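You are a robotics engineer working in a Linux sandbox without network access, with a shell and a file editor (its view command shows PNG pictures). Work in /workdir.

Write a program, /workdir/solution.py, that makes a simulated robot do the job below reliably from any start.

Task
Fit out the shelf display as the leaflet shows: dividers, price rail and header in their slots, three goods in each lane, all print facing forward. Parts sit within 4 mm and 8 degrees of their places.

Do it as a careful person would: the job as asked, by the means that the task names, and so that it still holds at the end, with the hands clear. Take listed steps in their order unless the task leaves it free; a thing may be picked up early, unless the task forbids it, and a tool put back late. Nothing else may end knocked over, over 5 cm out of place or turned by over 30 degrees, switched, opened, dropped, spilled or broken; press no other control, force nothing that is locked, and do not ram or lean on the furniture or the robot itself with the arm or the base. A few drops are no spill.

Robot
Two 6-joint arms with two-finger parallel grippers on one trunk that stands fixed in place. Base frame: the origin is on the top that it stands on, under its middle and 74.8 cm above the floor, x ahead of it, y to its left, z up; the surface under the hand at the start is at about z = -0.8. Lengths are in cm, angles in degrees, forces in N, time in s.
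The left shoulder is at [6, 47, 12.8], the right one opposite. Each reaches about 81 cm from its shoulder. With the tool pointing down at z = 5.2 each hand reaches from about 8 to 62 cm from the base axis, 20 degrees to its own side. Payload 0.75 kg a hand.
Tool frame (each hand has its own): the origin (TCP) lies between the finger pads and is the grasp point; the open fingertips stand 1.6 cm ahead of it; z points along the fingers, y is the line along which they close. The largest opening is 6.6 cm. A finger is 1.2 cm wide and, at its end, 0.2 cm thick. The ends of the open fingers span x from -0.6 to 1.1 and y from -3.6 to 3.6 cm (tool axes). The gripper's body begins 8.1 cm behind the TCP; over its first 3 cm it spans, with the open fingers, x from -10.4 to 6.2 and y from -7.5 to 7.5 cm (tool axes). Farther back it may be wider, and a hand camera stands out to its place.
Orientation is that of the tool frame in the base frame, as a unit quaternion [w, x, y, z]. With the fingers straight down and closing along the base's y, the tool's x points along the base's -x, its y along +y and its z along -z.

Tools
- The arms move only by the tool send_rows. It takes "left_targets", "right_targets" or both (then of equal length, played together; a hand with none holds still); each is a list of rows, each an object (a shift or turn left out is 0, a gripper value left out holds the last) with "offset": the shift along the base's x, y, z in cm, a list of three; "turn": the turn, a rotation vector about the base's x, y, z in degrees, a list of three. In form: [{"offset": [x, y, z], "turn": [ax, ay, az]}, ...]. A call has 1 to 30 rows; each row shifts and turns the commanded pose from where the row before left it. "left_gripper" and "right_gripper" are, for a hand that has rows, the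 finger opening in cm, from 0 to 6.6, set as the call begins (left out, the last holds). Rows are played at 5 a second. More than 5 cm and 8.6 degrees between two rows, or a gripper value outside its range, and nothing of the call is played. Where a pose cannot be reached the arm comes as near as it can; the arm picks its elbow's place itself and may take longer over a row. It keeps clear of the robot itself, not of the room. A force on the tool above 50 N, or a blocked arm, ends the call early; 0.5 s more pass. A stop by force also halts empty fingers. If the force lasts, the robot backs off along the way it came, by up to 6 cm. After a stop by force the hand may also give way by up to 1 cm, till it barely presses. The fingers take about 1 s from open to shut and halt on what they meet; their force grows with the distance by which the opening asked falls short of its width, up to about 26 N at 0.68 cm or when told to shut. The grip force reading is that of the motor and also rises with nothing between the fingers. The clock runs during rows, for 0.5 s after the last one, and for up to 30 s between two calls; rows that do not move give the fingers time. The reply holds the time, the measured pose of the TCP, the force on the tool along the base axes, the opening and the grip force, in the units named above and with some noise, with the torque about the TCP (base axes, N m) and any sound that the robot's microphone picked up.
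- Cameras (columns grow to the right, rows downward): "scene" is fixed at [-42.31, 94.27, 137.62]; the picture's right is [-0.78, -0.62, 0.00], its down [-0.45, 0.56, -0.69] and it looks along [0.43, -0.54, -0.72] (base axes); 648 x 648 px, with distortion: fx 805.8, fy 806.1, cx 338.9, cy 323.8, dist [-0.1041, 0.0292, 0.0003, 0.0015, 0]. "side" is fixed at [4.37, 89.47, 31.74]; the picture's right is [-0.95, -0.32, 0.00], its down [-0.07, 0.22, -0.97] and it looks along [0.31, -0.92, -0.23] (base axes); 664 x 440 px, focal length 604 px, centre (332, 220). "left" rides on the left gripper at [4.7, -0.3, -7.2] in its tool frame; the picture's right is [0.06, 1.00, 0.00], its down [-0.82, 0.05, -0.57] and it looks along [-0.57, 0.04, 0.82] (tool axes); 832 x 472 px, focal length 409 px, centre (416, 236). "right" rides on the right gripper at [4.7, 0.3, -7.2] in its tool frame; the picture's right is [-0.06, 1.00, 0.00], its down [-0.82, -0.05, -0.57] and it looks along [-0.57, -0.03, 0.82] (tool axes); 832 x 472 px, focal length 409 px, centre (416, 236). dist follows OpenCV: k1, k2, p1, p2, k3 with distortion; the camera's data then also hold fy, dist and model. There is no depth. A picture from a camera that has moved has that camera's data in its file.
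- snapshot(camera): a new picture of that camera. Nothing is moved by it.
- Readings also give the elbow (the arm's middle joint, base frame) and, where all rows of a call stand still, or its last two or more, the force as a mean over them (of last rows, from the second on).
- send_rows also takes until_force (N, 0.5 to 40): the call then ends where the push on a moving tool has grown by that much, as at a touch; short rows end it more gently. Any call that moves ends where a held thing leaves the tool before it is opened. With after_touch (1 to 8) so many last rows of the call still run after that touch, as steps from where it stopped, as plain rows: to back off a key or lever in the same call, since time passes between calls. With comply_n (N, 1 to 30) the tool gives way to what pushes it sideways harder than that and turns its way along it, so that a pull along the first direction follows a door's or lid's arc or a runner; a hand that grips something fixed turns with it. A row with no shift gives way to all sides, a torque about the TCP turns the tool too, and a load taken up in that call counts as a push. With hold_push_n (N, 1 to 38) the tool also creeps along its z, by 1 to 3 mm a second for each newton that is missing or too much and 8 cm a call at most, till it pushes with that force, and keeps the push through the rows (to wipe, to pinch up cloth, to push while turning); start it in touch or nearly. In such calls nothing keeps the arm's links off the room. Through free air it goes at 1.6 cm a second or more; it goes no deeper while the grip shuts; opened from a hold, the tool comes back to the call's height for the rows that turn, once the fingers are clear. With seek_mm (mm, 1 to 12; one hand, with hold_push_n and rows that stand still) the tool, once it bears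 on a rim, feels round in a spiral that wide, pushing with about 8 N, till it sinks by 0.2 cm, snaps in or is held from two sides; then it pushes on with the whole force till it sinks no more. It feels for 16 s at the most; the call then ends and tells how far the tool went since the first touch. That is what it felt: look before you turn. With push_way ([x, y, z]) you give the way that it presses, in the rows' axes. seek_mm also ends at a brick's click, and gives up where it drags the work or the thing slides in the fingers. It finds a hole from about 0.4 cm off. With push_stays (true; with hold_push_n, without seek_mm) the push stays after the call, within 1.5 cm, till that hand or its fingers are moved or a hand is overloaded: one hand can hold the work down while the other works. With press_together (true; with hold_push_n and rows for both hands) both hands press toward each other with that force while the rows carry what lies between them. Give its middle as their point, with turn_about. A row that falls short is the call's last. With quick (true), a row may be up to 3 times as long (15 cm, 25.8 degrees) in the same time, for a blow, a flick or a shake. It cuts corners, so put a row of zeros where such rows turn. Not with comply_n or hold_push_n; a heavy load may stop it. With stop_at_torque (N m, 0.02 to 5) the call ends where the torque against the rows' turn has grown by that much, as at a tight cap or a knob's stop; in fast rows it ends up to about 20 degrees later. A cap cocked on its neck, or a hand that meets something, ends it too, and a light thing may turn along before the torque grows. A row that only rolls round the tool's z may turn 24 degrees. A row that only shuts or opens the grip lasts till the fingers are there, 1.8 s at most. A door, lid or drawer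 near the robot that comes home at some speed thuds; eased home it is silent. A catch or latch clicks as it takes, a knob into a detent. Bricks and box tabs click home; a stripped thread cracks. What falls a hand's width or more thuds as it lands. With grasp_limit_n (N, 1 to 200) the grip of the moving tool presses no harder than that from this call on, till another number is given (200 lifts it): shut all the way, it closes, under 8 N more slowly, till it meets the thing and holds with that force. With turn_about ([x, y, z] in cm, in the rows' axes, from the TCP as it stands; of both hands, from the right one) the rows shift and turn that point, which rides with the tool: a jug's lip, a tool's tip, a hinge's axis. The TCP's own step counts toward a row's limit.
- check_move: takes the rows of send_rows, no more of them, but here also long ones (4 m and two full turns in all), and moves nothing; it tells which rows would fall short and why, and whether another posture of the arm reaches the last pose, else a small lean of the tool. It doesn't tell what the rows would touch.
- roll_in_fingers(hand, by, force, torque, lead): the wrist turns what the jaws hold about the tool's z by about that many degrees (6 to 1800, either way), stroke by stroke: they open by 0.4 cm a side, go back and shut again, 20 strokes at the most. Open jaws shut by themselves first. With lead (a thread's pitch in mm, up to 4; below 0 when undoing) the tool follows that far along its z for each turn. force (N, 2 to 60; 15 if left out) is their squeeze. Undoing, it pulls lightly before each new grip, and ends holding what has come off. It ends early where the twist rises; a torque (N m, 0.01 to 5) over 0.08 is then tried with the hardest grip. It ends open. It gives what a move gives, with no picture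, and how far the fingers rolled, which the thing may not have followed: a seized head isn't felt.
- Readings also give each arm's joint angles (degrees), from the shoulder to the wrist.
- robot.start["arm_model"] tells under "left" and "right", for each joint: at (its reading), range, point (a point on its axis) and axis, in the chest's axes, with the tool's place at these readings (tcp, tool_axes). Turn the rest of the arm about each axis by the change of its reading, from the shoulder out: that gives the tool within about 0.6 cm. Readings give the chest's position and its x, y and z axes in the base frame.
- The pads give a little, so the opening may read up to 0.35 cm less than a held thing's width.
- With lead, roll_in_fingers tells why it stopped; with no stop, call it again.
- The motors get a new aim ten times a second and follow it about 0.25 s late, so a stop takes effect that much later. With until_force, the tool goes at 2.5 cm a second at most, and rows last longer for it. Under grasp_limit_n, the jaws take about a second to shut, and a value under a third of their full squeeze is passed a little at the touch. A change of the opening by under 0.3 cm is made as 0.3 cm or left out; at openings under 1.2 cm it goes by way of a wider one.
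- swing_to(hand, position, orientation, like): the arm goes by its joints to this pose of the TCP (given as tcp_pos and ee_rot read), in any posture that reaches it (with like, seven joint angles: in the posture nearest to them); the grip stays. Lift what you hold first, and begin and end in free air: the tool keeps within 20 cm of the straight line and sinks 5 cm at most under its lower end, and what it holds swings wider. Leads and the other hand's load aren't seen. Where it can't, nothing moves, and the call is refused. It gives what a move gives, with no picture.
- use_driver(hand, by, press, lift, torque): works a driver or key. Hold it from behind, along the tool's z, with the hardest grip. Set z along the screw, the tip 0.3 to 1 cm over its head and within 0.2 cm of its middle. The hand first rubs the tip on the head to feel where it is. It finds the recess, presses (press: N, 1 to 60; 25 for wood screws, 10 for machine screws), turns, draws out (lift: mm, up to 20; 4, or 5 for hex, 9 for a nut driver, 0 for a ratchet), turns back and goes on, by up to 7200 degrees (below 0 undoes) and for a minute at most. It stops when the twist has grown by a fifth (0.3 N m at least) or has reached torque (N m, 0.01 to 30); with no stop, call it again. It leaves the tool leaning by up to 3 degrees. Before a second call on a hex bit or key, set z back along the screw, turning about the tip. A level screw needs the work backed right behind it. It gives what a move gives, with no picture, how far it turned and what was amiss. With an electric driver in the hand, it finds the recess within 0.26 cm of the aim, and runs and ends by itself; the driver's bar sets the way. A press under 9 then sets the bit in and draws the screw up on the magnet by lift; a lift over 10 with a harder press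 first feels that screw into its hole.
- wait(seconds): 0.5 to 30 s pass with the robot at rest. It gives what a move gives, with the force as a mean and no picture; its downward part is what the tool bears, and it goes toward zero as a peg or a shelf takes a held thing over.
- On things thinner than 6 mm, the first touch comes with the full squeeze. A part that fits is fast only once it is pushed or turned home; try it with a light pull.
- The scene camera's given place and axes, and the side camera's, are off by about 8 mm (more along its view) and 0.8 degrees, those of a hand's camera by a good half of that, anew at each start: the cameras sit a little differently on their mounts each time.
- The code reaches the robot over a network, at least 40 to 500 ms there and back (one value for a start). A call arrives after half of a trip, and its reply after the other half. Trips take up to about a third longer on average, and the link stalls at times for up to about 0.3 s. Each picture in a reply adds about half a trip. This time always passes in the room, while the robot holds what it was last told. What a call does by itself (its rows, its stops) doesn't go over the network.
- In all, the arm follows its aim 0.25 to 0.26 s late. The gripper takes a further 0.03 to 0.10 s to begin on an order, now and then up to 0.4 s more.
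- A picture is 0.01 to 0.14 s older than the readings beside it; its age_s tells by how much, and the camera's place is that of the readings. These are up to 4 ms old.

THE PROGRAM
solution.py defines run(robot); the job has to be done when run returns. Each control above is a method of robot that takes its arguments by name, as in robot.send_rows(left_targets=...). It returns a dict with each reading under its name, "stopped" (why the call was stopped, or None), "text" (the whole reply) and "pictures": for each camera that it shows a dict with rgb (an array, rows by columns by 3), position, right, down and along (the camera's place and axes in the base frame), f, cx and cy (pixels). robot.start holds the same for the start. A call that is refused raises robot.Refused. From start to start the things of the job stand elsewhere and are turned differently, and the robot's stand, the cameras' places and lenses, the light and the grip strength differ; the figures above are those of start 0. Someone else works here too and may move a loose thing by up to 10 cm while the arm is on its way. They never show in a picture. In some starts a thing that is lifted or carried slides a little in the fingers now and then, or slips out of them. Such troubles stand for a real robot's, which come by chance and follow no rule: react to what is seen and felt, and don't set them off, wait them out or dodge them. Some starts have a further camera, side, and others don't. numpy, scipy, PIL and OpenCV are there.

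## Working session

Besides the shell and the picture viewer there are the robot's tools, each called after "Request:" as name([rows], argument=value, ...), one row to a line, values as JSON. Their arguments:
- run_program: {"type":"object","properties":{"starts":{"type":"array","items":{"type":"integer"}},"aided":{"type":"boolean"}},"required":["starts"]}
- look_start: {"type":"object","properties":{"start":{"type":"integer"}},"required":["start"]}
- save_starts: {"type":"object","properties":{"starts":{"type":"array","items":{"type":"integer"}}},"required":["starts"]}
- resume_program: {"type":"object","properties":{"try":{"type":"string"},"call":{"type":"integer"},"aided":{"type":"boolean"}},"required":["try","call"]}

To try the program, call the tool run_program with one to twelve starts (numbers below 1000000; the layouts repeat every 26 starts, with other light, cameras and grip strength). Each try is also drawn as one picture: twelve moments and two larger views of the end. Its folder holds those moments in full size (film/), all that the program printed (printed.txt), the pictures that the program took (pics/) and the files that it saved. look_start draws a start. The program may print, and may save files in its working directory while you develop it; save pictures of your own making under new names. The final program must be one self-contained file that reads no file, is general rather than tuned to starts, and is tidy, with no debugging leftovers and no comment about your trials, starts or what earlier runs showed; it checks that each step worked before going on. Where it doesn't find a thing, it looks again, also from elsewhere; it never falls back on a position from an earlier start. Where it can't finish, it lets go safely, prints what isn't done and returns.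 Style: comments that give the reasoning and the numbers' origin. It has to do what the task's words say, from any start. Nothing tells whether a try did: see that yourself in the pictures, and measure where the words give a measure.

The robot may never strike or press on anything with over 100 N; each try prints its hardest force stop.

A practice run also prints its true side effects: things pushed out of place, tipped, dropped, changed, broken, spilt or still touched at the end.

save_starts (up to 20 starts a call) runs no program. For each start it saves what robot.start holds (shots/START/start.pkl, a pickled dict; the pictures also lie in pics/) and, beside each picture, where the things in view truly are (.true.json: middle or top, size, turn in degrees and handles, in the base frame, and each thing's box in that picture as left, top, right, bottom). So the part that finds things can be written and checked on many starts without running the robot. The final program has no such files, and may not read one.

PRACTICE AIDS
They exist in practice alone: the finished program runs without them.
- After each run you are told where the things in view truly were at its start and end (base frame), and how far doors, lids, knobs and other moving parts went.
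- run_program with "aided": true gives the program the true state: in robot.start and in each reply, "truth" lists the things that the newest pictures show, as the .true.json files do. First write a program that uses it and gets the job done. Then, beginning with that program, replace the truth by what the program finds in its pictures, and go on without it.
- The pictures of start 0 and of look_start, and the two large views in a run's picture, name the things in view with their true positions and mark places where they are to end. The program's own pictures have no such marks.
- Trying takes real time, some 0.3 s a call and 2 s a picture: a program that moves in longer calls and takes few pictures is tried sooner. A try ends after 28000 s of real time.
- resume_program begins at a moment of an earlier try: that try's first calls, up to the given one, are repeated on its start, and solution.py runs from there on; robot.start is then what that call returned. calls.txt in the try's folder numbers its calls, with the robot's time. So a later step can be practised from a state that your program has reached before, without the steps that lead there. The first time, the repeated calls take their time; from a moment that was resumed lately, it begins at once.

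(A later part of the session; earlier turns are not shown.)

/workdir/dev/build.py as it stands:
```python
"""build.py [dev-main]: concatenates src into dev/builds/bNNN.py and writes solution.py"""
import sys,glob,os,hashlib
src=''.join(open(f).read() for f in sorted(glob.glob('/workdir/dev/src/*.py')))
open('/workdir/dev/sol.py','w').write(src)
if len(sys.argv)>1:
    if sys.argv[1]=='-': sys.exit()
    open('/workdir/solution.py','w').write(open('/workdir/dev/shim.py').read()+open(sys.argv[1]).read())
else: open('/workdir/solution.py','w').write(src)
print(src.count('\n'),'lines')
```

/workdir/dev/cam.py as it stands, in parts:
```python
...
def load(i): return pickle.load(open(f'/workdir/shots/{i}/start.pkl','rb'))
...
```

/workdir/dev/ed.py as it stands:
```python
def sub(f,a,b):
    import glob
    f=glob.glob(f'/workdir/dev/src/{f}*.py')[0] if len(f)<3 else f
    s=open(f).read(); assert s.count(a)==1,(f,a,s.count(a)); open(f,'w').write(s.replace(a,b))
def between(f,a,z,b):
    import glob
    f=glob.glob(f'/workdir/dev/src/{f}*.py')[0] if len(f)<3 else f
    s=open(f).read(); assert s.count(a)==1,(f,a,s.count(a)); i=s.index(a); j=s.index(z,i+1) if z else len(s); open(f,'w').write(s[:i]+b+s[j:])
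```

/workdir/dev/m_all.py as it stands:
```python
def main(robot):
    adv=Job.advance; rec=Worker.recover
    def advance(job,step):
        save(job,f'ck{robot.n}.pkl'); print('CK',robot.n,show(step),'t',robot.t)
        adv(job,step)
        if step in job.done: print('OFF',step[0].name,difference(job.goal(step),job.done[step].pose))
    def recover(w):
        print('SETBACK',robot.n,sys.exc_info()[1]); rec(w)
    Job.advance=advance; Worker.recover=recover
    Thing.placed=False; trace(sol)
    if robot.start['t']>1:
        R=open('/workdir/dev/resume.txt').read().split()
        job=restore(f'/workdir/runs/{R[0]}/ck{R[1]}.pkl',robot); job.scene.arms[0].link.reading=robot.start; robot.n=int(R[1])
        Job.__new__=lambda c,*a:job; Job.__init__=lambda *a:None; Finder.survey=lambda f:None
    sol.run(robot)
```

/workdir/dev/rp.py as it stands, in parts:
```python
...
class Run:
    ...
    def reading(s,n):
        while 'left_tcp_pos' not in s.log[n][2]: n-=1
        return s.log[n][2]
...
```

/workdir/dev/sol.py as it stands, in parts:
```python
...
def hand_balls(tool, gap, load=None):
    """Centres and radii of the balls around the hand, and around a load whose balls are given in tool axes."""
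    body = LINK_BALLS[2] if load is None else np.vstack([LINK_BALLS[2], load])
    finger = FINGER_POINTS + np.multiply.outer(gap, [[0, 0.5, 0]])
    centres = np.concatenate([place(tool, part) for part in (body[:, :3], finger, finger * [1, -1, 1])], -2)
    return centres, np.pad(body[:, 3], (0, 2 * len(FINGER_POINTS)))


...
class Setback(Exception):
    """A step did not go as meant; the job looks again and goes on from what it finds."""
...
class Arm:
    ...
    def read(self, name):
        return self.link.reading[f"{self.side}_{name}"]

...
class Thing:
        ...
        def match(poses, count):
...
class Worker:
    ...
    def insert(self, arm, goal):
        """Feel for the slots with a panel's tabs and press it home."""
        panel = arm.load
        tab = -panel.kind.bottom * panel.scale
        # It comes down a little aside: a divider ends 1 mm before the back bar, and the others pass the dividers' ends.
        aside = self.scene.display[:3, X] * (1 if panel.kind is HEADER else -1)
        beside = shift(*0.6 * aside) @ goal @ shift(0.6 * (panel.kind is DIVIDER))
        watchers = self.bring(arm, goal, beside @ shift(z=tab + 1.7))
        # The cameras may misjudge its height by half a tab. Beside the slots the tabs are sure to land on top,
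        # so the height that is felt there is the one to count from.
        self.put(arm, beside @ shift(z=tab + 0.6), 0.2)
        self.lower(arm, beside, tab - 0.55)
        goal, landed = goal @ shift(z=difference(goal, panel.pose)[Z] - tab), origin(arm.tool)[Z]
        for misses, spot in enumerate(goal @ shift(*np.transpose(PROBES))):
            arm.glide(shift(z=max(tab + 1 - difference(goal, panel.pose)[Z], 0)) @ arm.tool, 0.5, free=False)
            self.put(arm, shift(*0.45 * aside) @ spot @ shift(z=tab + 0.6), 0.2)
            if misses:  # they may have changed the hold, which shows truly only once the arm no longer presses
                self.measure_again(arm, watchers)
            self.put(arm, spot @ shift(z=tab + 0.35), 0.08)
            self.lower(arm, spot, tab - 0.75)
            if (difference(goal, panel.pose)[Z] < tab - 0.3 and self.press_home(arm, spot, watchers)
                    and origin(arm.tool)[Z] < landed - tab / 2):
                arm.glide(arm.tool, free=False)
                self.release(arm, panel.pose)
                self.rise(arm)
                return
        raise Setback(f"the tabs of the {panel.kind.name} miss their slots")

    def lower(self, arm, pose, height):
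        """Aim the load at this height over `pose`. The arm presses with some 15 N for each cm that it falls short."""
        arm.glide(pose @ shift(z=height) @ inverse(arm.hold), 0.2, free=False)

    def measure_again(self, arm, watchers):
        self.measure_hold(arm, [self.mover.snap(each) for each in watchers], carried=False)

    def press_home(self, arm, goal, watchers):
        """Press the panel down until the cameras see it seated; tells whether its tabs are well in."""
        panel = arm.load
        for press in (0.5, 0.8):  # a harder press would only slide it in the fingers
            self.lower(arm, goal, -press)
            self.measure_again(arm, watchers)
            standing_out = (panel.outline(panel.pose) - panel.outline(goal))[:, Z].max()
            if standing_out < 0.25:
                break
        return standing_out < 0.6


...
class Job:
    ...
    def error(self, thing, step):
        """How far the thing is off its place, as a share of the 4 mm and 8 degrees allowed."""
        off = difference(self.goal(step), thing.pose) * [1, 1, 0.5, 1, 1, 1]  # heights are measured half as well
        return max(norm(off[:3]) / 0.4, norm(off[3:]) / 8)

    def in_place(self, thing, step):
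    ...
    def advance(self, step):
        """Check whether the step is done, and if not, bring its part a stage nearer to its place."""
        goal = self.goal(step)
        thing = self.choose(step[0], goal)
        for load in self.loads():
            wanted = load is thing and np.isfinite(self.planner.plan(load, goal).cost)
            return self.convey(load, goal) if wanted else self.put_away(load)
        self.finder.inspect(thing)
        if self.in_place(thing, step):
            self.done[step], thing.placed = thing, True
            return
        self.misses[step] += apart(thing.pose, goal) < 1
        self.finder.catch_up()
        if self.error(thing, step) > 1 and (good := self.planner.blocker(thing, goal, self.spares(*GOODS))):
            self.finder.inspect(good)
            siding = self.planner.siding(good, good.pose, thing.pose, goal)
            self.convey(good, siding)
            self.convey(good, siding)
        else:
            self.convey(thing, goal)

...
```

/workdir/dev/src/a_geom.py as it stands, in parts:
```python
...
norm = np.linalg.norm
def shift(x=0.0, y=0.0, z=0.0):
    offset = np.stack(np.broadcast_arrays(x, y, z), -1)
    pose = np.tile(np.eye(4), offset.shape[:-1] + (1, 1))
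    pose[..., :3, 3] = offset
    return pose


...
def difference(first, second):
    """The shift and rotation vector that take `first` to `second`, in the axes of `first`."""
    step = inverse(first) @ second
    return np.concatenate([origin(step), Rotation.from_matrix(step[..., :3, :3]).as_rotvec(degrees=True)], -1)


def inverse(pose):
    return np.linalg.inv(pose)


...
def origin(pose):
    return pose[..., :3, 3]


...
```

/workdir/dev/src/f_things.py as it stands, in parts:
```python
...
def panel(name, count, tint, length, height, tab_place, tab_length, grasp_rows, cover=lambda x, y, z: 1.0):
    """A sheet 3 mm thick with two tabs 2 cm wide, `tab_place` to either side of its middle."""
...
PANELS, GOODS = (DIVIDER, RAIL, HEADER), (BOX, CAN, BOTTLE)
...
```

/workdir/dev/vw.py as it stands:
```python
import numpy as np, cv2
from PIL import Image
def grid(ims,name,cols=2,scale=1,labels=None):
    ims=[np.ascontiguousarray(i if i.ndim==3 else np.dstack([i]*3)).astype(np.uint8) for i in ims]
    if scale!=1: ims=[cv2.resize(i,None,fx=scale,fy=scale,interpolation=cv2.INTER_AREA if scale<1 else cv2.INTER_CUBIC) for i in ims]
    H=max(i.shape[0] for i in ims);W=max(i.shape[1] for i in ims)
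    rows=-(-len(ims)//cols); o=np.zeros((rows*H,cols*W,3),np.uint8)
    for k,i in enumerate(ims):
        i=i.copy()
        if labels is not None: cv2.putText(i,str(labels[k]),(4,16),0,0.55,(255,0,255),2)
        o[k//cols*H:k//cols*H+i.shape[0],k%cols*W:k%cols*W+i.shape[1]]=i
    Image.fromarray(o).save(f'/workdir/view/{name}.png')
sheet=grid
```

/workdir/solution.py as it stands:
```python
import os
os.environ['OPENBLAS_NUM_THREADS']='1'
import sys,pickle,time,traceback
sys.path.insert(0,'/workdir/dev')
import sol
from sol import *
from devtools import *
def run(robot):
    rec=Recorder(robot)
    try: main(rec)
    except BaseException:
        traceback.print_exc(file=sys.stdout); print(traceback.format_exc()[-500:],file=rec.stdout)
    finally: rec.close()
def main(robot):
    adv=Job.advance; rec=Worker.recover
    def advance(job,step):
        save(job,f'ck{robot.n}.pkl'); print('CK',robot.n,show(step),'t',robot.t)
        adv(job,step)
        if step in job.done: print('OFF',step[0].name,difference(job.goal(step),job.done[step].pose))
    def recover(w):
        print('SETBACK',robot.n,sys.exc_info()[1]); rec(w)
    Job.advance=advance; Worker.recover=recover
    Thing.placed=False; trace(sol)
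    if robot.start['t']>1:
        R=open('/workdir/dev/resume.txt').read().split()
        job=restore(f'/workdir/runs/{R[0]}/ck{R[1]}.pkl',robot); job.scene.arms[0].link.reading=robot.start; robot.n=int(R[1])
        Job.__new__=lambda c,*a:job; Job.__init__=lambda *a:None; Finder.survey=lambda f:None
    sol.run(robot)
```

```bash
cd /workdir/dev; cat rp.py; grep -n "lower\|press_home\|measure_again\|convey price" ../runs/036_start69/out.txt | cut -c1-200 | sed -n 20,70p
```

```text
"""Replay helpers: rebuild views and truth of a finished run."""
import sys,pickle,glob,re,os
sys.path.insert(0,'/workdir/dev')
import sol
from sol import *
from devtools import *
from vw import sheet
class Run:
    def __init__(s,run):
        s.dir=f'/workdir/runs/{run}'; s.log={n:(name,a,r) for n,name,a,r in pickle.load(open(s.dir+'/log.pkl','rb'))}
        s.cks=sorted(int(re.findall(r'ck(\d+)',f)[0]) for f in glob.glob(s.dir+'/ck*.pkl'))
    def job(s,n):
        s.j=restore(f'{s.dir}/ck{max([c for c in s.cks if c<=n] or s.cks[:1])}.pkl'); return s.j
    def reading(s,n):
        while 'left_tcp_pos' not in s.log[n][2]: n-=1
        return s.log[n][2]
    def view(s,n):
        side=s.log[n][1]['camera']; sc=s.j.scene; arm=[a for a in sc.arms if a.side==side][0]; arm.link.reading=s.reading(n)
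        f=f'{s.dir}/own/{n:03d}_{side}.png'; rgb=np.ascontiguousarray(cv2.imread(f)[...,::-1]); PATHS[finger(rgb)]=f
        P=arm.read_tool@arm.given_mount
        return View(arm,dict(rgb=rgb,position=origin(P),right=P[:3,0],down=P[:3,1],along=P[:3,2]),arm.gap,sc.other(arm).solids())
    def truth(s,n,kind=None):
        return [t for t in s.log[n][2].get('truth') or [] if kind is None or NAMES.get(t['name'])==kind]
def overlay(v,things,screens=(),crop=False,z=2,reach=.3):
    im=cv2.resize(np.clip(v.rgb*1.2,0,255).astype(np.uint8),None,fx=z,fy=z); allp=[]
    P=lambda q:tuple(((q+.5)*z-.5).round().astype(int).tolist())
    for t in things:
        pts=place(t.pose,t.kind.shape.outline(origin(inverse(t.pose)@v.pose)/t.scale)[0]*t.scale); pts=v.project(pts[v.sees(pts,screens)]); allp+=list(pts)
        for q in pts: cv2.circle(im,P(q),2,(0,255,255),-1)
    if crop:
        if allp: lo=np.maximum(np.min(allp,0)-35,0).astype(int)*z; hi=(np.max(allp,0)+35).astype(int)*z; im=im[lo[1]:hi[1],lo[0]:hi[0]]
        f=min(1,400/max(im.shape)); im=cv2.resize(im,None,fx=f,fy=f,interpolation=cv2.INTER_AREA)
    return im
def frame(R):
    """truth -> calibrated frame, from what is seated at the end"""
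    j=R.job(9999); S=j.scene; P=[];Q=[];W=[]
    for st in STEPS:
        if st not in j.done: continue
        g=j.goal(st); c=place(g,[[0,0,(st[0].bottom+st[0].height)/2*S.scale]])[0]
        for n in sorted(R.log,reverse=True):
            T=[t for t in R.truth(n,st[0].name) if norm(c-t['centre'])<2.2 and t['tilt']<2]
            if T: break
        if T: P.append(c);Q.append(T[0]['centre']);W.append([1,1,1] if st[0] in (DIVIDER,RAIL) else [0,0,1])
    P=np.array(P);Q=np.array(Q); C=shift(*P.mean(0))
    f=lambda x:C@motion(x)@inverse(C)
    return f(least_squares(lambda x:np.r_[((place(f(x),Q)-P)*W).ravel(),x[3:]*.02],np.zeros(6),loss='cauchy',f_scale=.1).x)
def parse(s):
    x,y,z,h,l=map(float,re.findall(r'-?[\d.]+',s)); return shift(x,y,z)@turn(Z,h)
460: 235-238     press_home left <34.49 -2.85 1.26 h76.9 l0.0> [right,left] -> True 
539: 253-263   convey price rail<45.87 14.31 1.27 h-13.1 l0.7> <24.74 -10.37 1.33 h-13.1 l0.0> -> None 
566: 263-278   convey price rail<45.78 14.42 17.42 h-12.9 l0.5> <24.74 -10.37 1.33 h-13.1 l0.0> -> None (0.9s)
589: 288-289     lower right <24.16 -10.23 1.33 h-13.1 l0.0> 0.508 -> None 
592: 294-295     lower right <24.74 -10.37 1.66 h-13.1 l0.0> 0.308 -> None 
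593: 295-296      lower right <24.74 -10.37 1.66 h-13.1 l0.0> -0.500 -> None 
599: 296-298      measure_again right [left,right] -> None 
600: 298-299      lower right <24.74 -10.37 1.66 h-13.1 l0.0> -0.800 -> None 
606: 299-301      measure_again right [left,right] -> None 
607: 295-301     press_home right <24.74 -10.37 1.66 h-13.1 l0.0> [left,right] -> False 
614: 303-305     measure_again right [left,right] -> None 
616: 307-308     lower right <24.74 -10.37 1.66 h-13.1 l0.0> 0.308 -> None 
623: 310-312     measure_again right [left,right] -> None 
625: 315-316     lower right <24.94 -10.41 1.66 h-13.1 l0.0> 0.308 -> None 
632: 318-320     measure_again right [left,right] -> None 
634: 321-322     lower right <24.55 -10.32 1.66 h-13.1 l0.0> 0.308 -> None 
641: 324-326     measure_again right [left,right] -> None 
643: 327-328     lower right <24.80 -10.12 1.66 h-13.1 l0.0> 0.308 -> None 
650: 331-333     measure_again right [left,right] -> None 
652: 334-335     lower right <24.69 -10.61 1.66 h-13.1 l0.0> 0.308 -> None 
659: 337-339     measure_again right [left,right] -> None 
661: 340-341     lower right <25.13 -10.46 1.66 h-13.1 l0.0> 0.308 -> None 
668: 343-345     measure_again right [left,right] -> None 
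670: 349-350     lower right <24.35 -10.27 1.66 h-13.1 l0.0> 0.308 -> None 
677: 352-354     measure_again right [left,right] -> None 
679: 356-357     lower right <25.00 -10.17 1.66 h-13.1 l0.0> 0.308 -> None 
686: 359-361     measure_again right [left,right] -> None 
688: 362-363     lower right <24.88 -10.65 1.66 h-13.1 l0.0> 0.308 -> None 
695: 365-367     measure_again right [left,right] -> None 
697: 370-371     lower right <24.61 -10.08 1.66 h-13.1 l0.0> 0.308 -> None 
704: 373-375     measure_again right [left,right] -> None 
706: 376-377     lower right <24.49 -10.56 1.66 h-13.1 l0.0> 0.308 -> None 
713: 379-381     measure_again right [left,right] -> None 
715: 382-383     lower right <24.86 -9.88 1.66 h-13.1 l0.0> 0.308 -> None 
722: 385-387     measure_again right [left,right] -> None 
724: 389-390     lower right <24.63 -10.85 1.66 h-13.1 l0.0> 0.308 -> None 
726: 278-390   convey price rail<30.07 -16.75 19.71 h-11.6 l0.9> <24.74 -10.37 1.33 h-13.1 l0.0> -> !! Setback('the tabs of the price rail miss their slots') (4.0s)
1132: 621-622      lower right <29.22 -43.37 -0.21 h163.2 l0.0> -0.150 -> None 
1172: 631-641   convey price rail<21.38 -10.90 -0.38 h-9.8 l1.3> <24.74 -10.37 1.33 h-13.1 l0.0> -> None 
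1194: 648-649     lower right <24.16 -10.23 1.33 h-13.1 l0.0> 0.508 -> None 
1197: 652-653     lower right <24.74 -10.37 0.83 h-13.1 l0.0> 0.308 -> None 
1198: 653-654      lower right <24.74 -10.37 0.83 h-13.1 l0.0> -0.500 -> None 
1204: 654-656      measure_again right [left,right] -> None 
1205: 653-656     press_home right <24.74 -10.37 0.83 h-13.1 l0.0> [left,right] -> True 
1209: 641-660   convey price rail<21.19 -10.87 16.55 h-10.4 l1.7> <24.74 -10.37 1.33 h-13.1 l0.0> -> None (0.9s)
1242: 665-674   convey price rail<24.82 -9.93 1.20 h-13.2 l0.4> <24.74 -10.37 1.33 h-13.1 l0.0> -> None 
1264: 680-681     lower right <24.16 -10.23 1.33 h-13.1 l0.0> 0.508 -> None 
1267: 685-686     lower right <24.74 -10.37 0.61 h-13.1 l0.0> 0.308 -> None 
1268: 686-687      lower right <24.74 -10.37 0.61 h-13.1 l0.0> -0.500 -> None 
1274: 687-689      measure_again right [left,right] -> None 
1275: 689-690      lower right <24.74 -10.37 0.61 h-13.1 l0.0> -0.800 -> None 
```

```bash
cd /workdir/dev; cat > t55.py <<'E'
"""height felt at touch-down against the cameras' height"""
from rp import *
from collections import defaultdict
S=defaultdict(list)
for pre in sys.argv[1:]:
  for d in sorted(glob.glob(f'/workdir/runs/{pre}_*')):
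    R=Run(os.path.basename(d)); L=open(d+'/out.txt').read().split('\n'); low=[]
    for l in L:
        m=re.match(r' *\d+-(\d+) +lower (\w+) <\S+ \S+ (\S+) .*?> ([-\d.]+)',l)
        if m: r=R.reading(int(m[1])); low.append((float(m[3]),r[m[2]+'_force'][2],float(m[4])))
        if re.match(r' *\d+-\d+ +bring',l): low=[]
        m=re.match(r' *\d+-\d+ +convey (div|pri|hea)',l)
        if m and len(low)>1: S[m[1]].append((round(low[1][0]-low[0][0],2),low[0][1],d[14:])); low=[]
for k in S:
    s=sorted(S[k]); print(k,len(s),s[:5],s[-4:],np.median([x[0] for x in s]))
E
python3 t55.py 034 035 036
```

```text
div 129 [(-0.24, 4.5, '035_start79'), (-0.22, 8.3, '035_start88'), (-0.21, 11.1, '035_start79'), (-0.2, 10.2, '035_start79'), (-0.18, 5.5, '035_start88')] [(0.13, 10.5, '036_start93'), (0.13, 13.5, '035_start86'), (0.16, 14.1, '034_start69'), (0.18, 14.4, '034_start73')] -0.02
pri 36 [(-0.72, -0.1, '036_start69'), (-0.56, 1.1, '036_start69'), (-0.5, 0.9, '036_start69'), (-0.36, 6.3, '035_start78'), (-0.25, 7.8, '034_start69')] [(0.21, 11.0, '035_start85'), (0.33, 15.9, '035_start79'), (0.33, 18.0, '036_start69'), (0.35, 16.2, '036_start84')] 0.005
hea 45 [(-0.11, 6.0, '036_start96'), (-0.09, 4.1, '035_start85'), (-0.09, 4.6, '035_start78'), (-0.08, 5.7, '035_start83'), (-0.08, 7.3, '035_start80')] [(0.1, 4.1, '036_start97'), (0.12, 7.7, '036_start69'), (0.15, 8.0, '036_start99'), (0.16, 3.6, '036_start92')] 0.02
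```

```bash
cd /workdir/dev; cp -r src src_v036; cat > e20.py <<'E'
from ed import *
sub('k','''        # The cameras may misjudge its height by half a tab. Beside the slots the tabs are sure to land on top,
        # so the height that is felt there is the one to count from.
        self.put(arm, beside @ shift(z=tab + 0.6), 0.2)
        self.lower(arm, beside, tab - 0.55)
        goal, landed = goal @ shift(z=difference(goal, panel.pose)[Z] - tab), origin(arm.tool)[Z]
''','''        # The cameras may misjudge its height by half a tab. Beside the slots the tabs are sure to land on top,
        # so the height that is felt there is the one to count from.
        self.touch_down(arm, beside @ shift(z=tab))
        goal, landed = goal @ shift(z=difference(goal, panel.pose)[Z] - tab), origin(arm.tool)[Z]
''')
sub('k','''                self.measure_again(arm, watchers)
            self.put(arm, spot @ shift(z=tab + 0.35), 0.08)
''','''                self.measure_again(arm, watchers)
            if hand_balls(spot @ inverse(arm.hold), arm.gap)[0][:, Z].min() < origin(beside)[Z] - 0.2:
                raise Setback(f"the {panel.kind.name} has slid so far up that the fingertips would land first")
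            self.put(arm, spot @ shift(z=tab + 0.35), 0.08)
''')
sub('k','''landed - tab / 2):''','''landed - 0.75 * tab):''')
sub('k','''    def lower(self, arm, pose, height):
''','''    def touch_down(self, arm, pose):
        """Lower the load past `pose` until the hand clearly stays behind its aim, which tells that it stands."""
        self.put(arm, pose @ shift(z=0.6), 0.2)
        for depth in (0.55, 0.85):
            self.lower(arm, pose, -depth)
            if difference(pose, arm.load.pose)[Z] > 0.15 - depth:
                return
        raise Setback(f"the tabs of the {arm.load.kind.name} are not felt where they should be")

    def lower(self, arm, pose, height):
''')
sub('k','''            if standing_out < 0.25:
                break
''','''            if not 0.25 < standing_out < 0.6:  # seated, or a tab stands on top, where pressing can't help
                break
''')
sub('l','''        off = difference(self.goal(step), thing.pose) * [1, 1, 0.5, 1, 1, 1]  # heights are measured half as well
        return max(norm(off[:3]) / 0.4, norm(off[3:]) / 8)
''','''        goal = self.goal(step)
        off = difference(goal, thing.pose) * [1, 1, 0.5, 1, 1, 1]  # heights are measured half as well
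        # A panel that stands askew by 3 degrees in its own plane has a tab out of its slot.
        askew = abs(off[3:] @ goal[:3, X]) * (thing.kind in PANELS)
        return max(norm(off[:3]) / 0.4, norm(off[3:]) / 8, askew / 3)
''')
E
PYTHONPATH=. python3 e20.py; grep -n "def difference" -A6 src/a_geom.py; grep -n "def rotation_between" -A6 src/a_geom.py; grep -n "def panel\|DIVIDER =\|RAIL =\|HEADER =" -A7 src/f_things.py | head -60; awk 'length>120' src/*.py
```

```text
63:def difference(first, second):
64-    """The shift and rotation vector that take `first` to `second`, in the axes of `first`."""
65-    step = inverse(first) @ second
66-    return np.concatenate([origin(step), Rotation.from_matrix(step[..., :3, :3]).as_rotvec(degrees=True)], -1)
67-
68-
69-def inverse(pose):
94:def rotation_between(first, second):
95-    change = second[..., :3, :3] @ np.swapaxes(first[..., :3, :3], -1, -2)
96-    return Rotation.from_matrix(change).as_rotvec(degrees=True)
97-
98-
99-def wrap(degrees, period=360.0):
100-    return (degrees + period / 2) % period - period / 2
117:def panel(name, count, tint, length, height, tab_place, tab_length, grasp_rows, cover=lambda x, y, z: 1.0):
118-    """A sheet 3 mm thick with two tabs 2 cm wide, `tab_place` to either side of its middle."""
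119-    inner, outer, tip = tab_place - 1, tab_place + 1, 0.1 - tab_length
120-    half = [(inner, 0), (inner, tip), (outer, tip), (outer, 0), (length / 2, 0), (length / 2, height)]
121-    rim = half + [(-y, z) for y, z in half[::-1]]
122-    shape = Shape(tint, [[(x, y, z) for y, z in rim] for x in (-0.15, 0.15)], cover)
123-    return Kind(name, count, shape, [(-tab_length, height, 0.15, length / 2, 0)], grasp_rows)
124-
--
129:DIVIDER = panel("divider", 4, WHITE, 15.4, 5.0, 5.0, 1.1, [grasps(np.linspace(-6, 6, 7), [3.4], FACES, 0.3, 0)])
130:RAIL = panel("price rail", 1, YELLOW, 20.4, 2.8, LANE, 1.1, [grasps(np.linspace(-8.8, 8.8, 9), [1.7], FACES, 0.3, 0)])
131-# The header's long tabs would cant in their slots if it were lifted from beyond them.
132:HEADER = panel("header", 1, RED, 20.4, 17.0, LANE, 3.0, [grasps(np.linspace(-6, 6, 7), [15.2], FACES, 0.3, 0)],
133-               header_cover)
134-BOX_CORNERS = ((2.3, -2.6), (2.3, 2.6), (-2.3, 2.6), (-2.3, -2.6))
135-BOX = Kind("box", 3, Shape(BLUE, [[(x, y, z) for x, y in BOX_CORNERS] for z in (0, 10)], box_cover),
136-           [(0, 10, 2.3, 2.6, 0)],
137-           [grasps([0], [7.3], SIDES, 5.2, 0), grasps([0], [7.3], FACES, 4.6, 0),
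138-            grasps([0], [5, 8.5], SIDES, 5.2, 0.7), grasps([0], [5, 8.5], FACES, 4.6, 0.7)])
139-CAN_PROFILE = ((2.4, 0.03), (2.38, 0.27), (2.34, 4.3), (2.34, 10.1), (2.4, 11.7), (2.4, 11.97))
```

```bash
cd /workdir/dev; cat > e21.py <<'E'
from ed import *
between('l','''        goal = self.goal(step)
        off = difference(goal''','''    def in_place''','''        off = difference(self.goal(step), thing.pose) * [1, 1, 0.5, 1, 1, 1]  # heights are measured half as well
        # A panel with one tab out of its slot stands more than 4 degrees askew in its own plane.
        askew = abs(off[3 + X]) / 3 if thing.kind in PANELS else 0
        return max(norm(off[:3]) / 0.4, norm(off[3:]) / 8, askew)

''')
E
PYTHONPATH=. python3 e21.py; sed -n 25,48p src/l_job.py; python3 build.py m_all.py; rm -rf ../runs/03[0-5]*/pics
```

```text
        self.reviewed = False  # whether all goods have been looked over since anything was last handled

    def goal(self, step):
        return self.scene.display @ shift(*np.multiply(step[1:4], self.scene.scale)) @ turn(Z, step[4])

    def error(self, thing, step):
        """How far the thing is off its place, as a share of the 4 mm and 8 degrees allowed."""
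        off = difference(self.goal(step), thing.pose) * [1, 1, 0.5, 1, 1, 1]  # heights are measured half as well
        # A panel with one tab out of its slot stands more than 4 degrees askew in its own plane.
        askew = abs(off[3 + X]) / 3 if thing.kind in PANELS else 0
        return max(norm(off[:3]) / 0.4, norm(off[3:]) / 8, askew)

    def in_place(self, thing, step):
        """Whether the thing can be left as it stands.

        The measuring is itself good to a millimetre, so goods get half of what is allowed at
        first, and more each time that shifting them has not helped. Panels are set by their slots.
        """
        share = (0.95 if thing.kind in PANELS else 0.5) + 0.05 * self.misses[step] + 0.15 * (step in self.done)
        return thing in self.scene.things and self.error(thing, step) < share

    def loads(self):
        return [thing for thing in self.scene.things if self.scene.holder(thing)]

2363 lines
```

Request:
run_program(starts=[69,95,78,84,101,102], aided=true)

```text
start 69: the program ran to its end; ended at 2026 s after 891 calls; force stops 0; side effects: none; picture: runs/037_start69/film.png
truly, at the start (base frame, cm): shelf divider middle [34.6, 23.2, 3.2], turned -13.0 degrees; shelf divider middle [33.7, 19.5, 3.2], turned -13.0 degrees; shelf divider middle [32.9, 15.7, 3.2], turned -13.0 degrees; shelf divider middle [32.0, 12.0, 3.2], turned -13.0 degrees; price rail middle [45.7, 14.7, 2.2], turned -103.0 degrees; header board middle [50.2, 13.7, 10.0], turned -103.0 degrees; dish soap bottle middle [17.5, -14.2, 6.7], turned 96.0 degrees; dish soap bottle middle [27.1, -32.8, 6.7], turned -134.0 degrees; dish soap bottle middle [-2.1, -18.2, 6.7], turned -157.0 degrees; scouring powder can middle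 [17.9, -22.4, 5.6], turned 163.0 degrees; scouring powder can middle [12.3, -58.5, 5.6], turned 131.0 degrees; scouring powder can middle [-4.6, -28.3, 5.6], turned 60.0 degrees; soap pad box middle [20.3, 0.2, 4.6], turned 67.0 degrees; soap pad box middle [47.0, -41.2, 4.6], turned -75.0 degrees; soap pad box middle [38.5, -58.3, 4.6], turned 85.0 degrees; leaflet middle [57.5, -16.2, 13.0], turned -103.0 degrees
truly, at the end (base frame, cm): shelf divider middle [31.5, -15.0, 3.2], turned -13.0 degrees; shelf divider middle [30.1, -21.2, 3.2], turned -13.0 degrees; shelf divider middle [34.3, -2.7, 3.2], turned -13.0 degrees; shelf divider middle [32.9, -8.8, 3.2], turned -13.0 degrees; price rail middle [24.5, -10.1, 2.2], turned -103.0 degrees; header board middle [40.1, -13.7, 10.0], turned -103.0 degrees; dish soap bottle middle [33.5, -5.6, 8.2], turned -104.0 degrees; dish soap bottle middle [38.5, -6.8, 8.2], turned -98.0 degrees; dish soap bottle middle [28.7, -4.6, 8.2], turned -103.0 degrees; scouring powder can middle [36.9, -13.0, 7.1], turned -103.0 degrees; scouring powder can middle [27.2, -10.6, 7.1], turned -103.0 degrees; scouring powder can middle [32.2, -12.0, 7.1], turned -103.0 degrees; soap pad box middle [25.9, -17.0, 6.2], turned -103.0 degrees; soap pad box middle [35.5, -19.1, 6.2], turned -103.0 degrees; soap pad box middle [30.7, -17.9, 6.2], turned -103.0 degrees; leaflet middle [57.5, -16.2, 13.0], turned -103.0 degrees

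start 95: the program ran to its end; ended at 1759 s after 744 calls; force stops 0; side effects: none; picture: runs/037_start95/film.png
truly, at the start (base frame, cm): shelf divider middle [34.6, 23.2, 3.2], turned -13.0 degrees; shelf divider middle [33.7, 19.5, 3.2], turned -13.0 degrees; shelf divider middle [32.9, 15.7, 3.2], turned -13.0 degrees; shelf divider middle [32.0, 12.0, 3.2], turned -13.0 degrees; price rail middle [45.7, 14.7, 2.2], turned -103.0 degrees; header board middle [50.2, 13.7, 10.0], turned -103.0 degrees; dish soap bottle middle [17.5, -14.2, 6.7], turned 96.0 degrees; dish soap bottle middle [27.1, -32.8, 6.7], turned -134.0 degrees; dish soap bottle middle [-2.1, -18.2, 6.7], turned -157.0 degrees; scouring powder can middle [17.9, -22.4, 5.6], turned 163.0 degrees; scouring powder can middle [12.3, -58.4, 5.6], turned 130.0 degrees; scouring powder can middle [-4.6, -28.3, 5.6], turned 60.0 degrees; soap pad box middle [20.3, 0.2, 4.6], turned 67.0 degrees; soap pad box middle [47.0, -41.2, 4.6], turned -75.0 degrees; soap pad box middle [38.5, -58.3, 4.6], turned 85.0 degrees; leaflet middle [57.5, -16.2, 13.0], turned -103.0 degrees
truly, at the end (base frame, cm): shelf divider middle [31.5, -15.0, 3.2], turned -13.0 degrees; shelf divider middle [34.2, -2.6, 3.2], turned -13.0 degrees; shelf divider middle [32.9, -8.8, 3.2], turned -13.0 degrees; shelf divider middle [30.0, -21.1, 3.2], turned -13.0 degrees; price rail middle [24.6, -10.1, 2.2], turned -103.0 degrees; header board middle [40.1, -13.7, 10.0], turned -103.0 degrees; dish soap bottle middle [33.4, -5.6, 8.2], turned -104.0 degrees; dish soap bottle middle [38.3, -6.8, 8.2], turned -103.0 degrees; dish soap bottle middle [28.8, -4.5, 8.2], turned -102.0 degrees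; scouring powder can middle [36.9, -13.0, 7.1], turned -103.0 degrees; scouring powder can middle [27.4, -10.7, 7.1], turned -103.0 degrees; scouring powder can middle [32.1, -11.9, 7.1], turned -103.0 degrees; soap pad box middle [25.8, -16.9, 6.2], turned -103.0 degrees; soap pad box middle [35.5, -19.0, 6.2], turned -103.0 degrees; soap pad box middle [30.7, -18.0, 6.2], turned -103.0 degrees; leaflet middle [57.5, -16.2, 13.0], turned -103.0 degrees

start 78: the program ran to its end; ended at 2300 s after 940 calls; force stops 0; side effects: none; picture: runs/037_start78/film.png
truly, at the start (base frame, cm): shelf divider middle [27.4, 35.6, 2.8], turned 2.0 degrees; shelf divider middle [27.6, 31.5, 2.8], turned 2.0 degrees; shelf divider middle [27.8, 27.5, 2.8], turned 2.0 degrees; shelf divider middle [27.9, 23.4, 2.8], turned 2.0 degrees; price rail middle [40.2, 30.0, 1.7], turned -88.0 degrees; header board middle [45.1, 30.2, 10.0], turned -88.0 degrees; dish soap bottle middle [27.2, -20.2, 6.4], turned -115.0 degrees; dish soap bottle middle [32.2, -32.2, 6.4], turned 24.0 degrees; dish soap bottle middle [43.3, -13.8, 6.4], turned 9.0 degrees; scouring powder can middle [43.0, -21.8, 5.3], turned -60.0 degrees; scouring powder can middle [43.3, -29.5, 5.3], turned -99.0 degrees; scouring powder can middle [22.7, -10.4, 5.3], turned -38.0 degrees; soap pad box middle [17.2, -26.7, 4.3], turned 131.0 degrees; soap pad box middle [16.7, 4.7, 4.3], turned -42.0 degrees; soap pad box middle [55.8, -31.1, 4.3], turned 20.0 degrees; leaflet middle [59.5, 1.6, 12.2], turned -90.0 degrees
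truly, at the end (base frame, cm): shelf divider middle [33.9, 10.8, 2.8], turned 2.0 degrees; shelf divider middle [34.2, 4.1, 2.8], turned 2.0 degrees; shelf divider middle [34.8, -9.3, 2.8], turned 2.0 degrees; shelf divider middle [34.6, -2.6, 2.8], turned 2.0 degrees; price rail middle [26.3, 0.4, 1.7], turned -88.0 degrees; header board middle [43.3, 1.1, 10.0], turned -88.0 degrees; dish soap bottle middle [34.2, 7.5, 8.0], turned -85.0 degrees; dish soap bottle middle [29.0, 7.3, 8.0], turned -86.0 degrees; dish soap bottle middle [39.4, 7.7, 8.0], turned -88.0 degrees; scouring powder can middle [39.7, 1.0, 6.9], turned -87.0 degrees; scouring powder can middle [34.5, 0.8, 6.9], turned -89.0 degrees; scouring powder can middle [29.4, 0.7, 6.9], turned -87.0 degrees; soap pad box middle [29.5, -6.1, 5.9], turned -88.0 degrees; soap pad box middle [40.1, -5.6, 5.9], turned -88.0 degrees; soap pad box middle [34.9, -5.8, 5.9], turned -88.0 degrees

start 84: the program ran to its end; ended at 1988 s after 747 calls; force stops 0; side effects: none; picture: runs/037_start84/film.png
truly, at the start (base frame, cm): shelf divider middle [32.0, 27.0, 3.2], turned -5.0 degrees; shelf divider middle [31.6, 22.9, 3.2], turned -5.0 degrees; shelf divider middle [31.3, 18.8, 3.2], turned -5.0 degrees; shelf divider middle [30.9, 14.6, 3.2], turned -5.0 degrees; price rail middle [43.9, 19.8, 2.1], turned -95.0 degrees; header board middle [48.9, 19.4, 10.6], turned -95.0 degrees; dish soap bottle middle [31.7, -42.7, 6.9], turned -51.0 degrees; dish soap bottle middle [23.0, -37.9, 6.9], turned -161.0 degrees; dish soap bottle middle [27.7, -27.9, 6.9], turned 81.0 degrees; scouring powder can middle [18.2, -15.2, 5.8], turned 107.0 degrees; scouring powder can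 middle [30.2, -54.2, 5.8], turned -112.0 degrees; scouring powder can middle [36.3, -34.3, 5.8], turned -54.0 degrees; soap pad box middle [10.6, -27.8, 4.7], turned -88.0 degrees; soap pad box middle [17.3, -56.5, 4.7], turned 62.0 degrees; soap pad box middle [44.8, -52.3, 4.7], turned 11.0 degrees; leaflet middle [55.9, -16.4, 12.0], turned -90.0 degrees
truly, at the end (base frame, cm): shelf divider middle [35.4, 1.7, 3.2], turned -5.0 degrees; shelf divider middle [34.8, -5.1, 3.2], turned -5.0 degrees; shelf divider middle [33.7, -18.7, 3.2], turned -5.0 degrees; shelf divider middle [34.2, -11.9, 3.2], turned -5.0 degrees; price rail middle [26.1, -7.8, 2.1], turned -95.0 degrees; header board middle [43.5, -9.2, 10.6], turned -95.0 degrees; dish soap bottle middle [40.3, -2.0, 8.6], turned -95.0 degrees; dish soap bottle middle [29.8, -1.3, 8.6], turned -92.0 degrees; dish soap bottle middle [35.1, -1.6, 8.6], turned -94.0 degrees; scouring powder can middle [34.4, -8.4, 7.4], turned -96.0 degrees; scouring powder can middle [29.1, -8.0, 7.4], turned -95.0 degrees; scouring powder can middle [39.7, -8.8, 7.4], turned -94.0 degrees; soap pad box middle [28.6, -15.0, 6.4], turned -95.0 degrees; soap pad box middle [33.9, -15.3, 6.4], turned -95.0 degrees; soap pad box middle [39.3, -15.7, 6.4], turned -95.0 degrees; leaflet middle [55.9, -16.4, 12.0], turned -90.0 degrees

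start 101: the program ran to its end; ended at 2064 s after 805 calls; force stops 0; side effects: none; picture: runs/037_start101/film.png
truly, at the start (base frame, cm): shelf divider middle [31.0, 36.4, 2.4], turned 3.0 degrees; shelf divider middle [31.3, 32.7, 2.4], turned 3.0 degrees; shelf divider middle [31.5, 29.0, 2.4], turned 3.0 degrees; shelf divider middle [31.7, 25.3, 2.4], turned 3.0 degrees; price rail middle [44.1, 31.6, 1.4], turned -87.0 degrees; header board middle [48.6, 31.9, 8.9], turned -87.0 degrees; dish soap bottle middle [24.7, -44.9, 5.7], turned -74.0 degrees; dish soap bottle middle [9.6, -9.6, 5.7], turned -128.0 degrees; dish soap bottle middle [42.5, -35.7, 5.7], turned 44.0 degrees; scouring powder can middle [21.4, -8.8, 4.7], turned 115.0 degrees; scouring powder can middle [59.7, -32.4, 4.7], turned 157.0 degrees; scouring powder can middle [42.8, -23.7, 4.7], turned 121.0 degrees; soap pad box middle [21.5, 9.0, 3.8], turned -174.0 degrees; soap pad box middle [34.0, -15.2, 3.8], turned 61.0 degrees; soap pad box middle [30.8, -33.6, 3.8], turned 68.0 degrees; leaflet middle [62.5, -1.6, 11.9], turned -84.0 degrees
truly, at the end (base frame, cm): shelf divider middle [38.0, 11.4, 2.4], turned 3.0 degrees; shelf divider middle [39.2, -6.8, 2.4], turned 3.0 degrees; shelf divider middle [38.4, 5.3, 2.4], turned 4.0 degrees; shelf divider middle [38.8, -0.8, 2.4], turned 3.0 degrees; price rail middle [31.1, 1.9, 1.4], turned -87.0 degrees; header board middle [46.4, 2.8, 8.9], turned -87.0 degrees; dish soap bottle middle [33.4, 8.0, 7.2], turned -86.0 degrees; dish soap bottle middle [42.9, 8.6, 7.2], turned -86.0 degrees; dish soap bottle middle [38.2, 8.4, 7.2], turned -87.0 degrees; scouring powder can middle [38.6,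 2.3, 6.2], turned -86.0 degrees; scouring powder can middle [34.0, 2.1, 6.2], turned -87.0 degrees; scouring powder can middle [43.4, 2.7, 6.2], turned -86.0 degrees; soap pad box middle [34.1, -4.0, 5.2], turned -87.0 degrees; soap pad box middle [38.8, -3.7, 5.2], turned -86.0 degrees; soap pad box middle [43.7, -3.6, 5.2], turned -87.0 degrees

start 102: the program ran to its end; ended at 2395 s after 1016 calls; force stops 0; side effects: none; picture: runs/037_start102/film.png
truly, at the start (base frame, cm): shelf divider middle [27.6, 36.2, 3.2], turned 8.0 degrees; shelf divider middle [28.0, 32.5, 3.2], turned 8.0 degrees; shelf divider middle [28.5, 28.8, 3.2], turned 8.0 degrees; shelf divider middle [29.0, 25.1, 3.2], turned 8.0 degrees; price rail middle [41.0, 32.3, 2.2], turned -82.0 degrees; header board middle [45.4, 32.9, 9.7], turned -82.0 degrees; dish soap bottle middle [45.3, -24.7, 6.5], turned -83.0 degrees; dish soap bottle middle [20.8, -35.7, 6.5], turned -133.0 degrees; dish soap bottle middle [42.2, -43.6, 6.5], turned 1.0 degrees; scouring powder can middle [30.5, -40.7, 5.5], turned -71.0 degrees; scouring powder can middle [50.6, -32.9, 5.5], turned 31.0 degrees; scouring powder can middle [25.1, -19.8, 5.5], turned -41.0 degrees; soap pad box middle [20.9, -10.3, 4.6], turned -57.0 degrees; soap pad box middle [39.4, -16.7, 4.6], turned 32.0 degrees; soap pad box middle [60.2, -29.3, 4.6], turned 63.0 degrees; leaflet middle [59.6, 2.6, 12.8], turned -85.0 degrees
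truly, at the end (base frame, cm): shelf divider middle [36.4, 11.7, 3.2], turned 8.0 degrees; shelf divider middle [37.1, 5.7, 3.2], turned 8.0 degrees; shelf divider middle [38.8, -6.4, 3.2], turned 8.0 degrees; shelf divider middle [38.0, -0.4, 3.2], turned 8.0 degrees; price rail middle [30.1, 1.7, 2.2], turned -82.0 degrees; header board middle [45.6, 3.7, 9.7], turned -82.0 degrees; dish soap bottle middle [41.5, 9.2, 8.0], turned -83.0 degrees; dish soap bottle middle [36.7, 8.6, 8.0], turned -82.0 degrees; dish soap bottle middle [32.1, 8.0, 8.0], turned -83.0 degrees; scouring powder can middle [37.6, 2.5, 7.0], turned -82.0 degrees; scouring powder can middle [32.8, 2.1, 7.0], turned -82.0 degrees; scouring powder can middle [42.3, 3.3, 7.0], turned -82.0 degrees; soap pad box middle [43.2, -2.8, 6.0], turned -82.0 degrees; soap pad box middle [38.3, -3.5, 6.0], turned -82.0 degrees; soap pad box middle [33.6, -4.1, 6.0], turned -82.0 degrees
```

```bash
cd /workdir/dev; python3 jd.py 037; python3 t55.py 037; python3 t54.py 037
```

```text
== 037_start69 DONE worst can13:0.27 box8:0.20 bot9:0.15[-0.22  0.16 -0.02] ang 5(bot) ['calls 891']
== 037_start78 DONE worst hea14:0.30 can13:0.29 box8:0.27[ 0.29 -0.05  0.04] ang 2(bot) ['calls 940']
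    SB the right arm stopped: stopped in row 9 (right hand): the he [559] 
    note 559  (right hand): the held thing left the tool 2
== 037_start84 DONE worst hea14:0.20 can7:0.19 can10:0.16[0.18 0.04 0.06] ang 4(bot) ['calls 747']
== 037_start95 DONE worst bot9:0.21 box5:0.15 box11:0.15[-0.21  0.05  0.03] ang 1(bot) ['calls 744']
    SB the right arm stopped: stopped in row 9 (right hand): the he [341] 
    SB the right arm stopped: stopped in row 10 (right hand): the h [623] 
    note 341  (right hand): the held thing left the tool 2
== 037_start101 DONE worst box8:0.21 box11:0.19 can13:0.19[-0.18  0.1  -0.02] ang 1(div) ['calls 805']
== 037_start102 DONE worst hea14:0.17 can10:0.16 bot9:0.16[ 0.17 -0.01 -0.02] ang 2(hea) ['calls 1016']
    SB the right arm stopped: stopped in row 9 (right hand): the he [549] 
    note 549  (right hand): the held thing left the tool 1
div 24 [(-1.22, 4.9, '037_start84'), (-1.22, 6.9, '037_start102'), (-1.2, 8.9, '037_start78'), (-1.15, 9.2, '037_start84'), (-1.14, 6.6, '037_start78')] [(-1.0, 10.1, '037_start101'), (-0.96, 15.1, '037_start69'), (-0.92, 5.5, '037_start101'), (-0.82, 15.4, '037_start69')] -1.06
pri 6 [(-1.3, 5.8, '037_start69'), (-1.19, 8.6, '037_start95'), (-1.05, 5.7, '037_start101'), (-1.04, 14.5, '037_start84'), (-1.01, 11.2, '037_start102')] [(-1.05, 5.7, '037_start101'), (-1.04, 14.5, '037_start84'), (-1.01, 11.2, '037_start102'), (-0.82, 14.6, '037_start78')] -1.045
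hea 8 [(-3.02, 8.5, '037_start78'), (-3.01, 5.1, '037_start84'), (-2.86, 3.7, '037_start95'), (-2.85, 3.5, '037_start69'), (-2.76, 4.4, '037_start101')] [(-2.76, 4.4, '037_start101'), (-2.69, 5.1, '037_start102'), (0.0, 7.6, '037_start102'), (0.01, 2.5, '037_start101')] -2.8049999999999997
div 24 [1.   1.02 1.06 1.17 1.2 ] OFF mean [ 0.01 -0.03 -0.01 -0.1  -0.04 -0.16] sd [0.04 0.06 0.04 0.22 0.31 0.17] max [0.09 0.15 0.09 0.46 0.66 0.53]
pri 6 [0.99 1.   1.08 1.15 1.16] OFF mean [ 0.01  0.03  0.03  0.05 -0.24 -0.04] sd [0.07 0.04 0.08 0.15 0.16 0.13] max [0.12 0.08 0.19 0.31 0.43 0.3 ]
hea 6 [2.76 2.78 2.88 3.1  3.11] OFF mean [0.04 0.01 0.   0.23 0.79 0.16] sd [0.1  0.13 0.02 0.51 0.68 0.32] max [0.23 0.24 0.04 0.99 1.72 0.79]
div in 24 [0.53 0.57 0.7  0.75 0.82 0.89 0.91]
div miss 15 [-0.03 -0.03 -0.02 -0.01  0.02  0.25  0.27]
hea in 6 [0.43 0.45 0.51 0.59 0.66 0.79 0.83]
hea miss 2 [-0.04 -0.04 -0.02 -0.01  0.01  0.03  0.03]
pri in 6 [0.7  0.7  0.73 0.84 0.9  0.95 0.97]
pri miss 13 [-0.01  0.    0.02  0.02  0.06  0.08  0.08]
```

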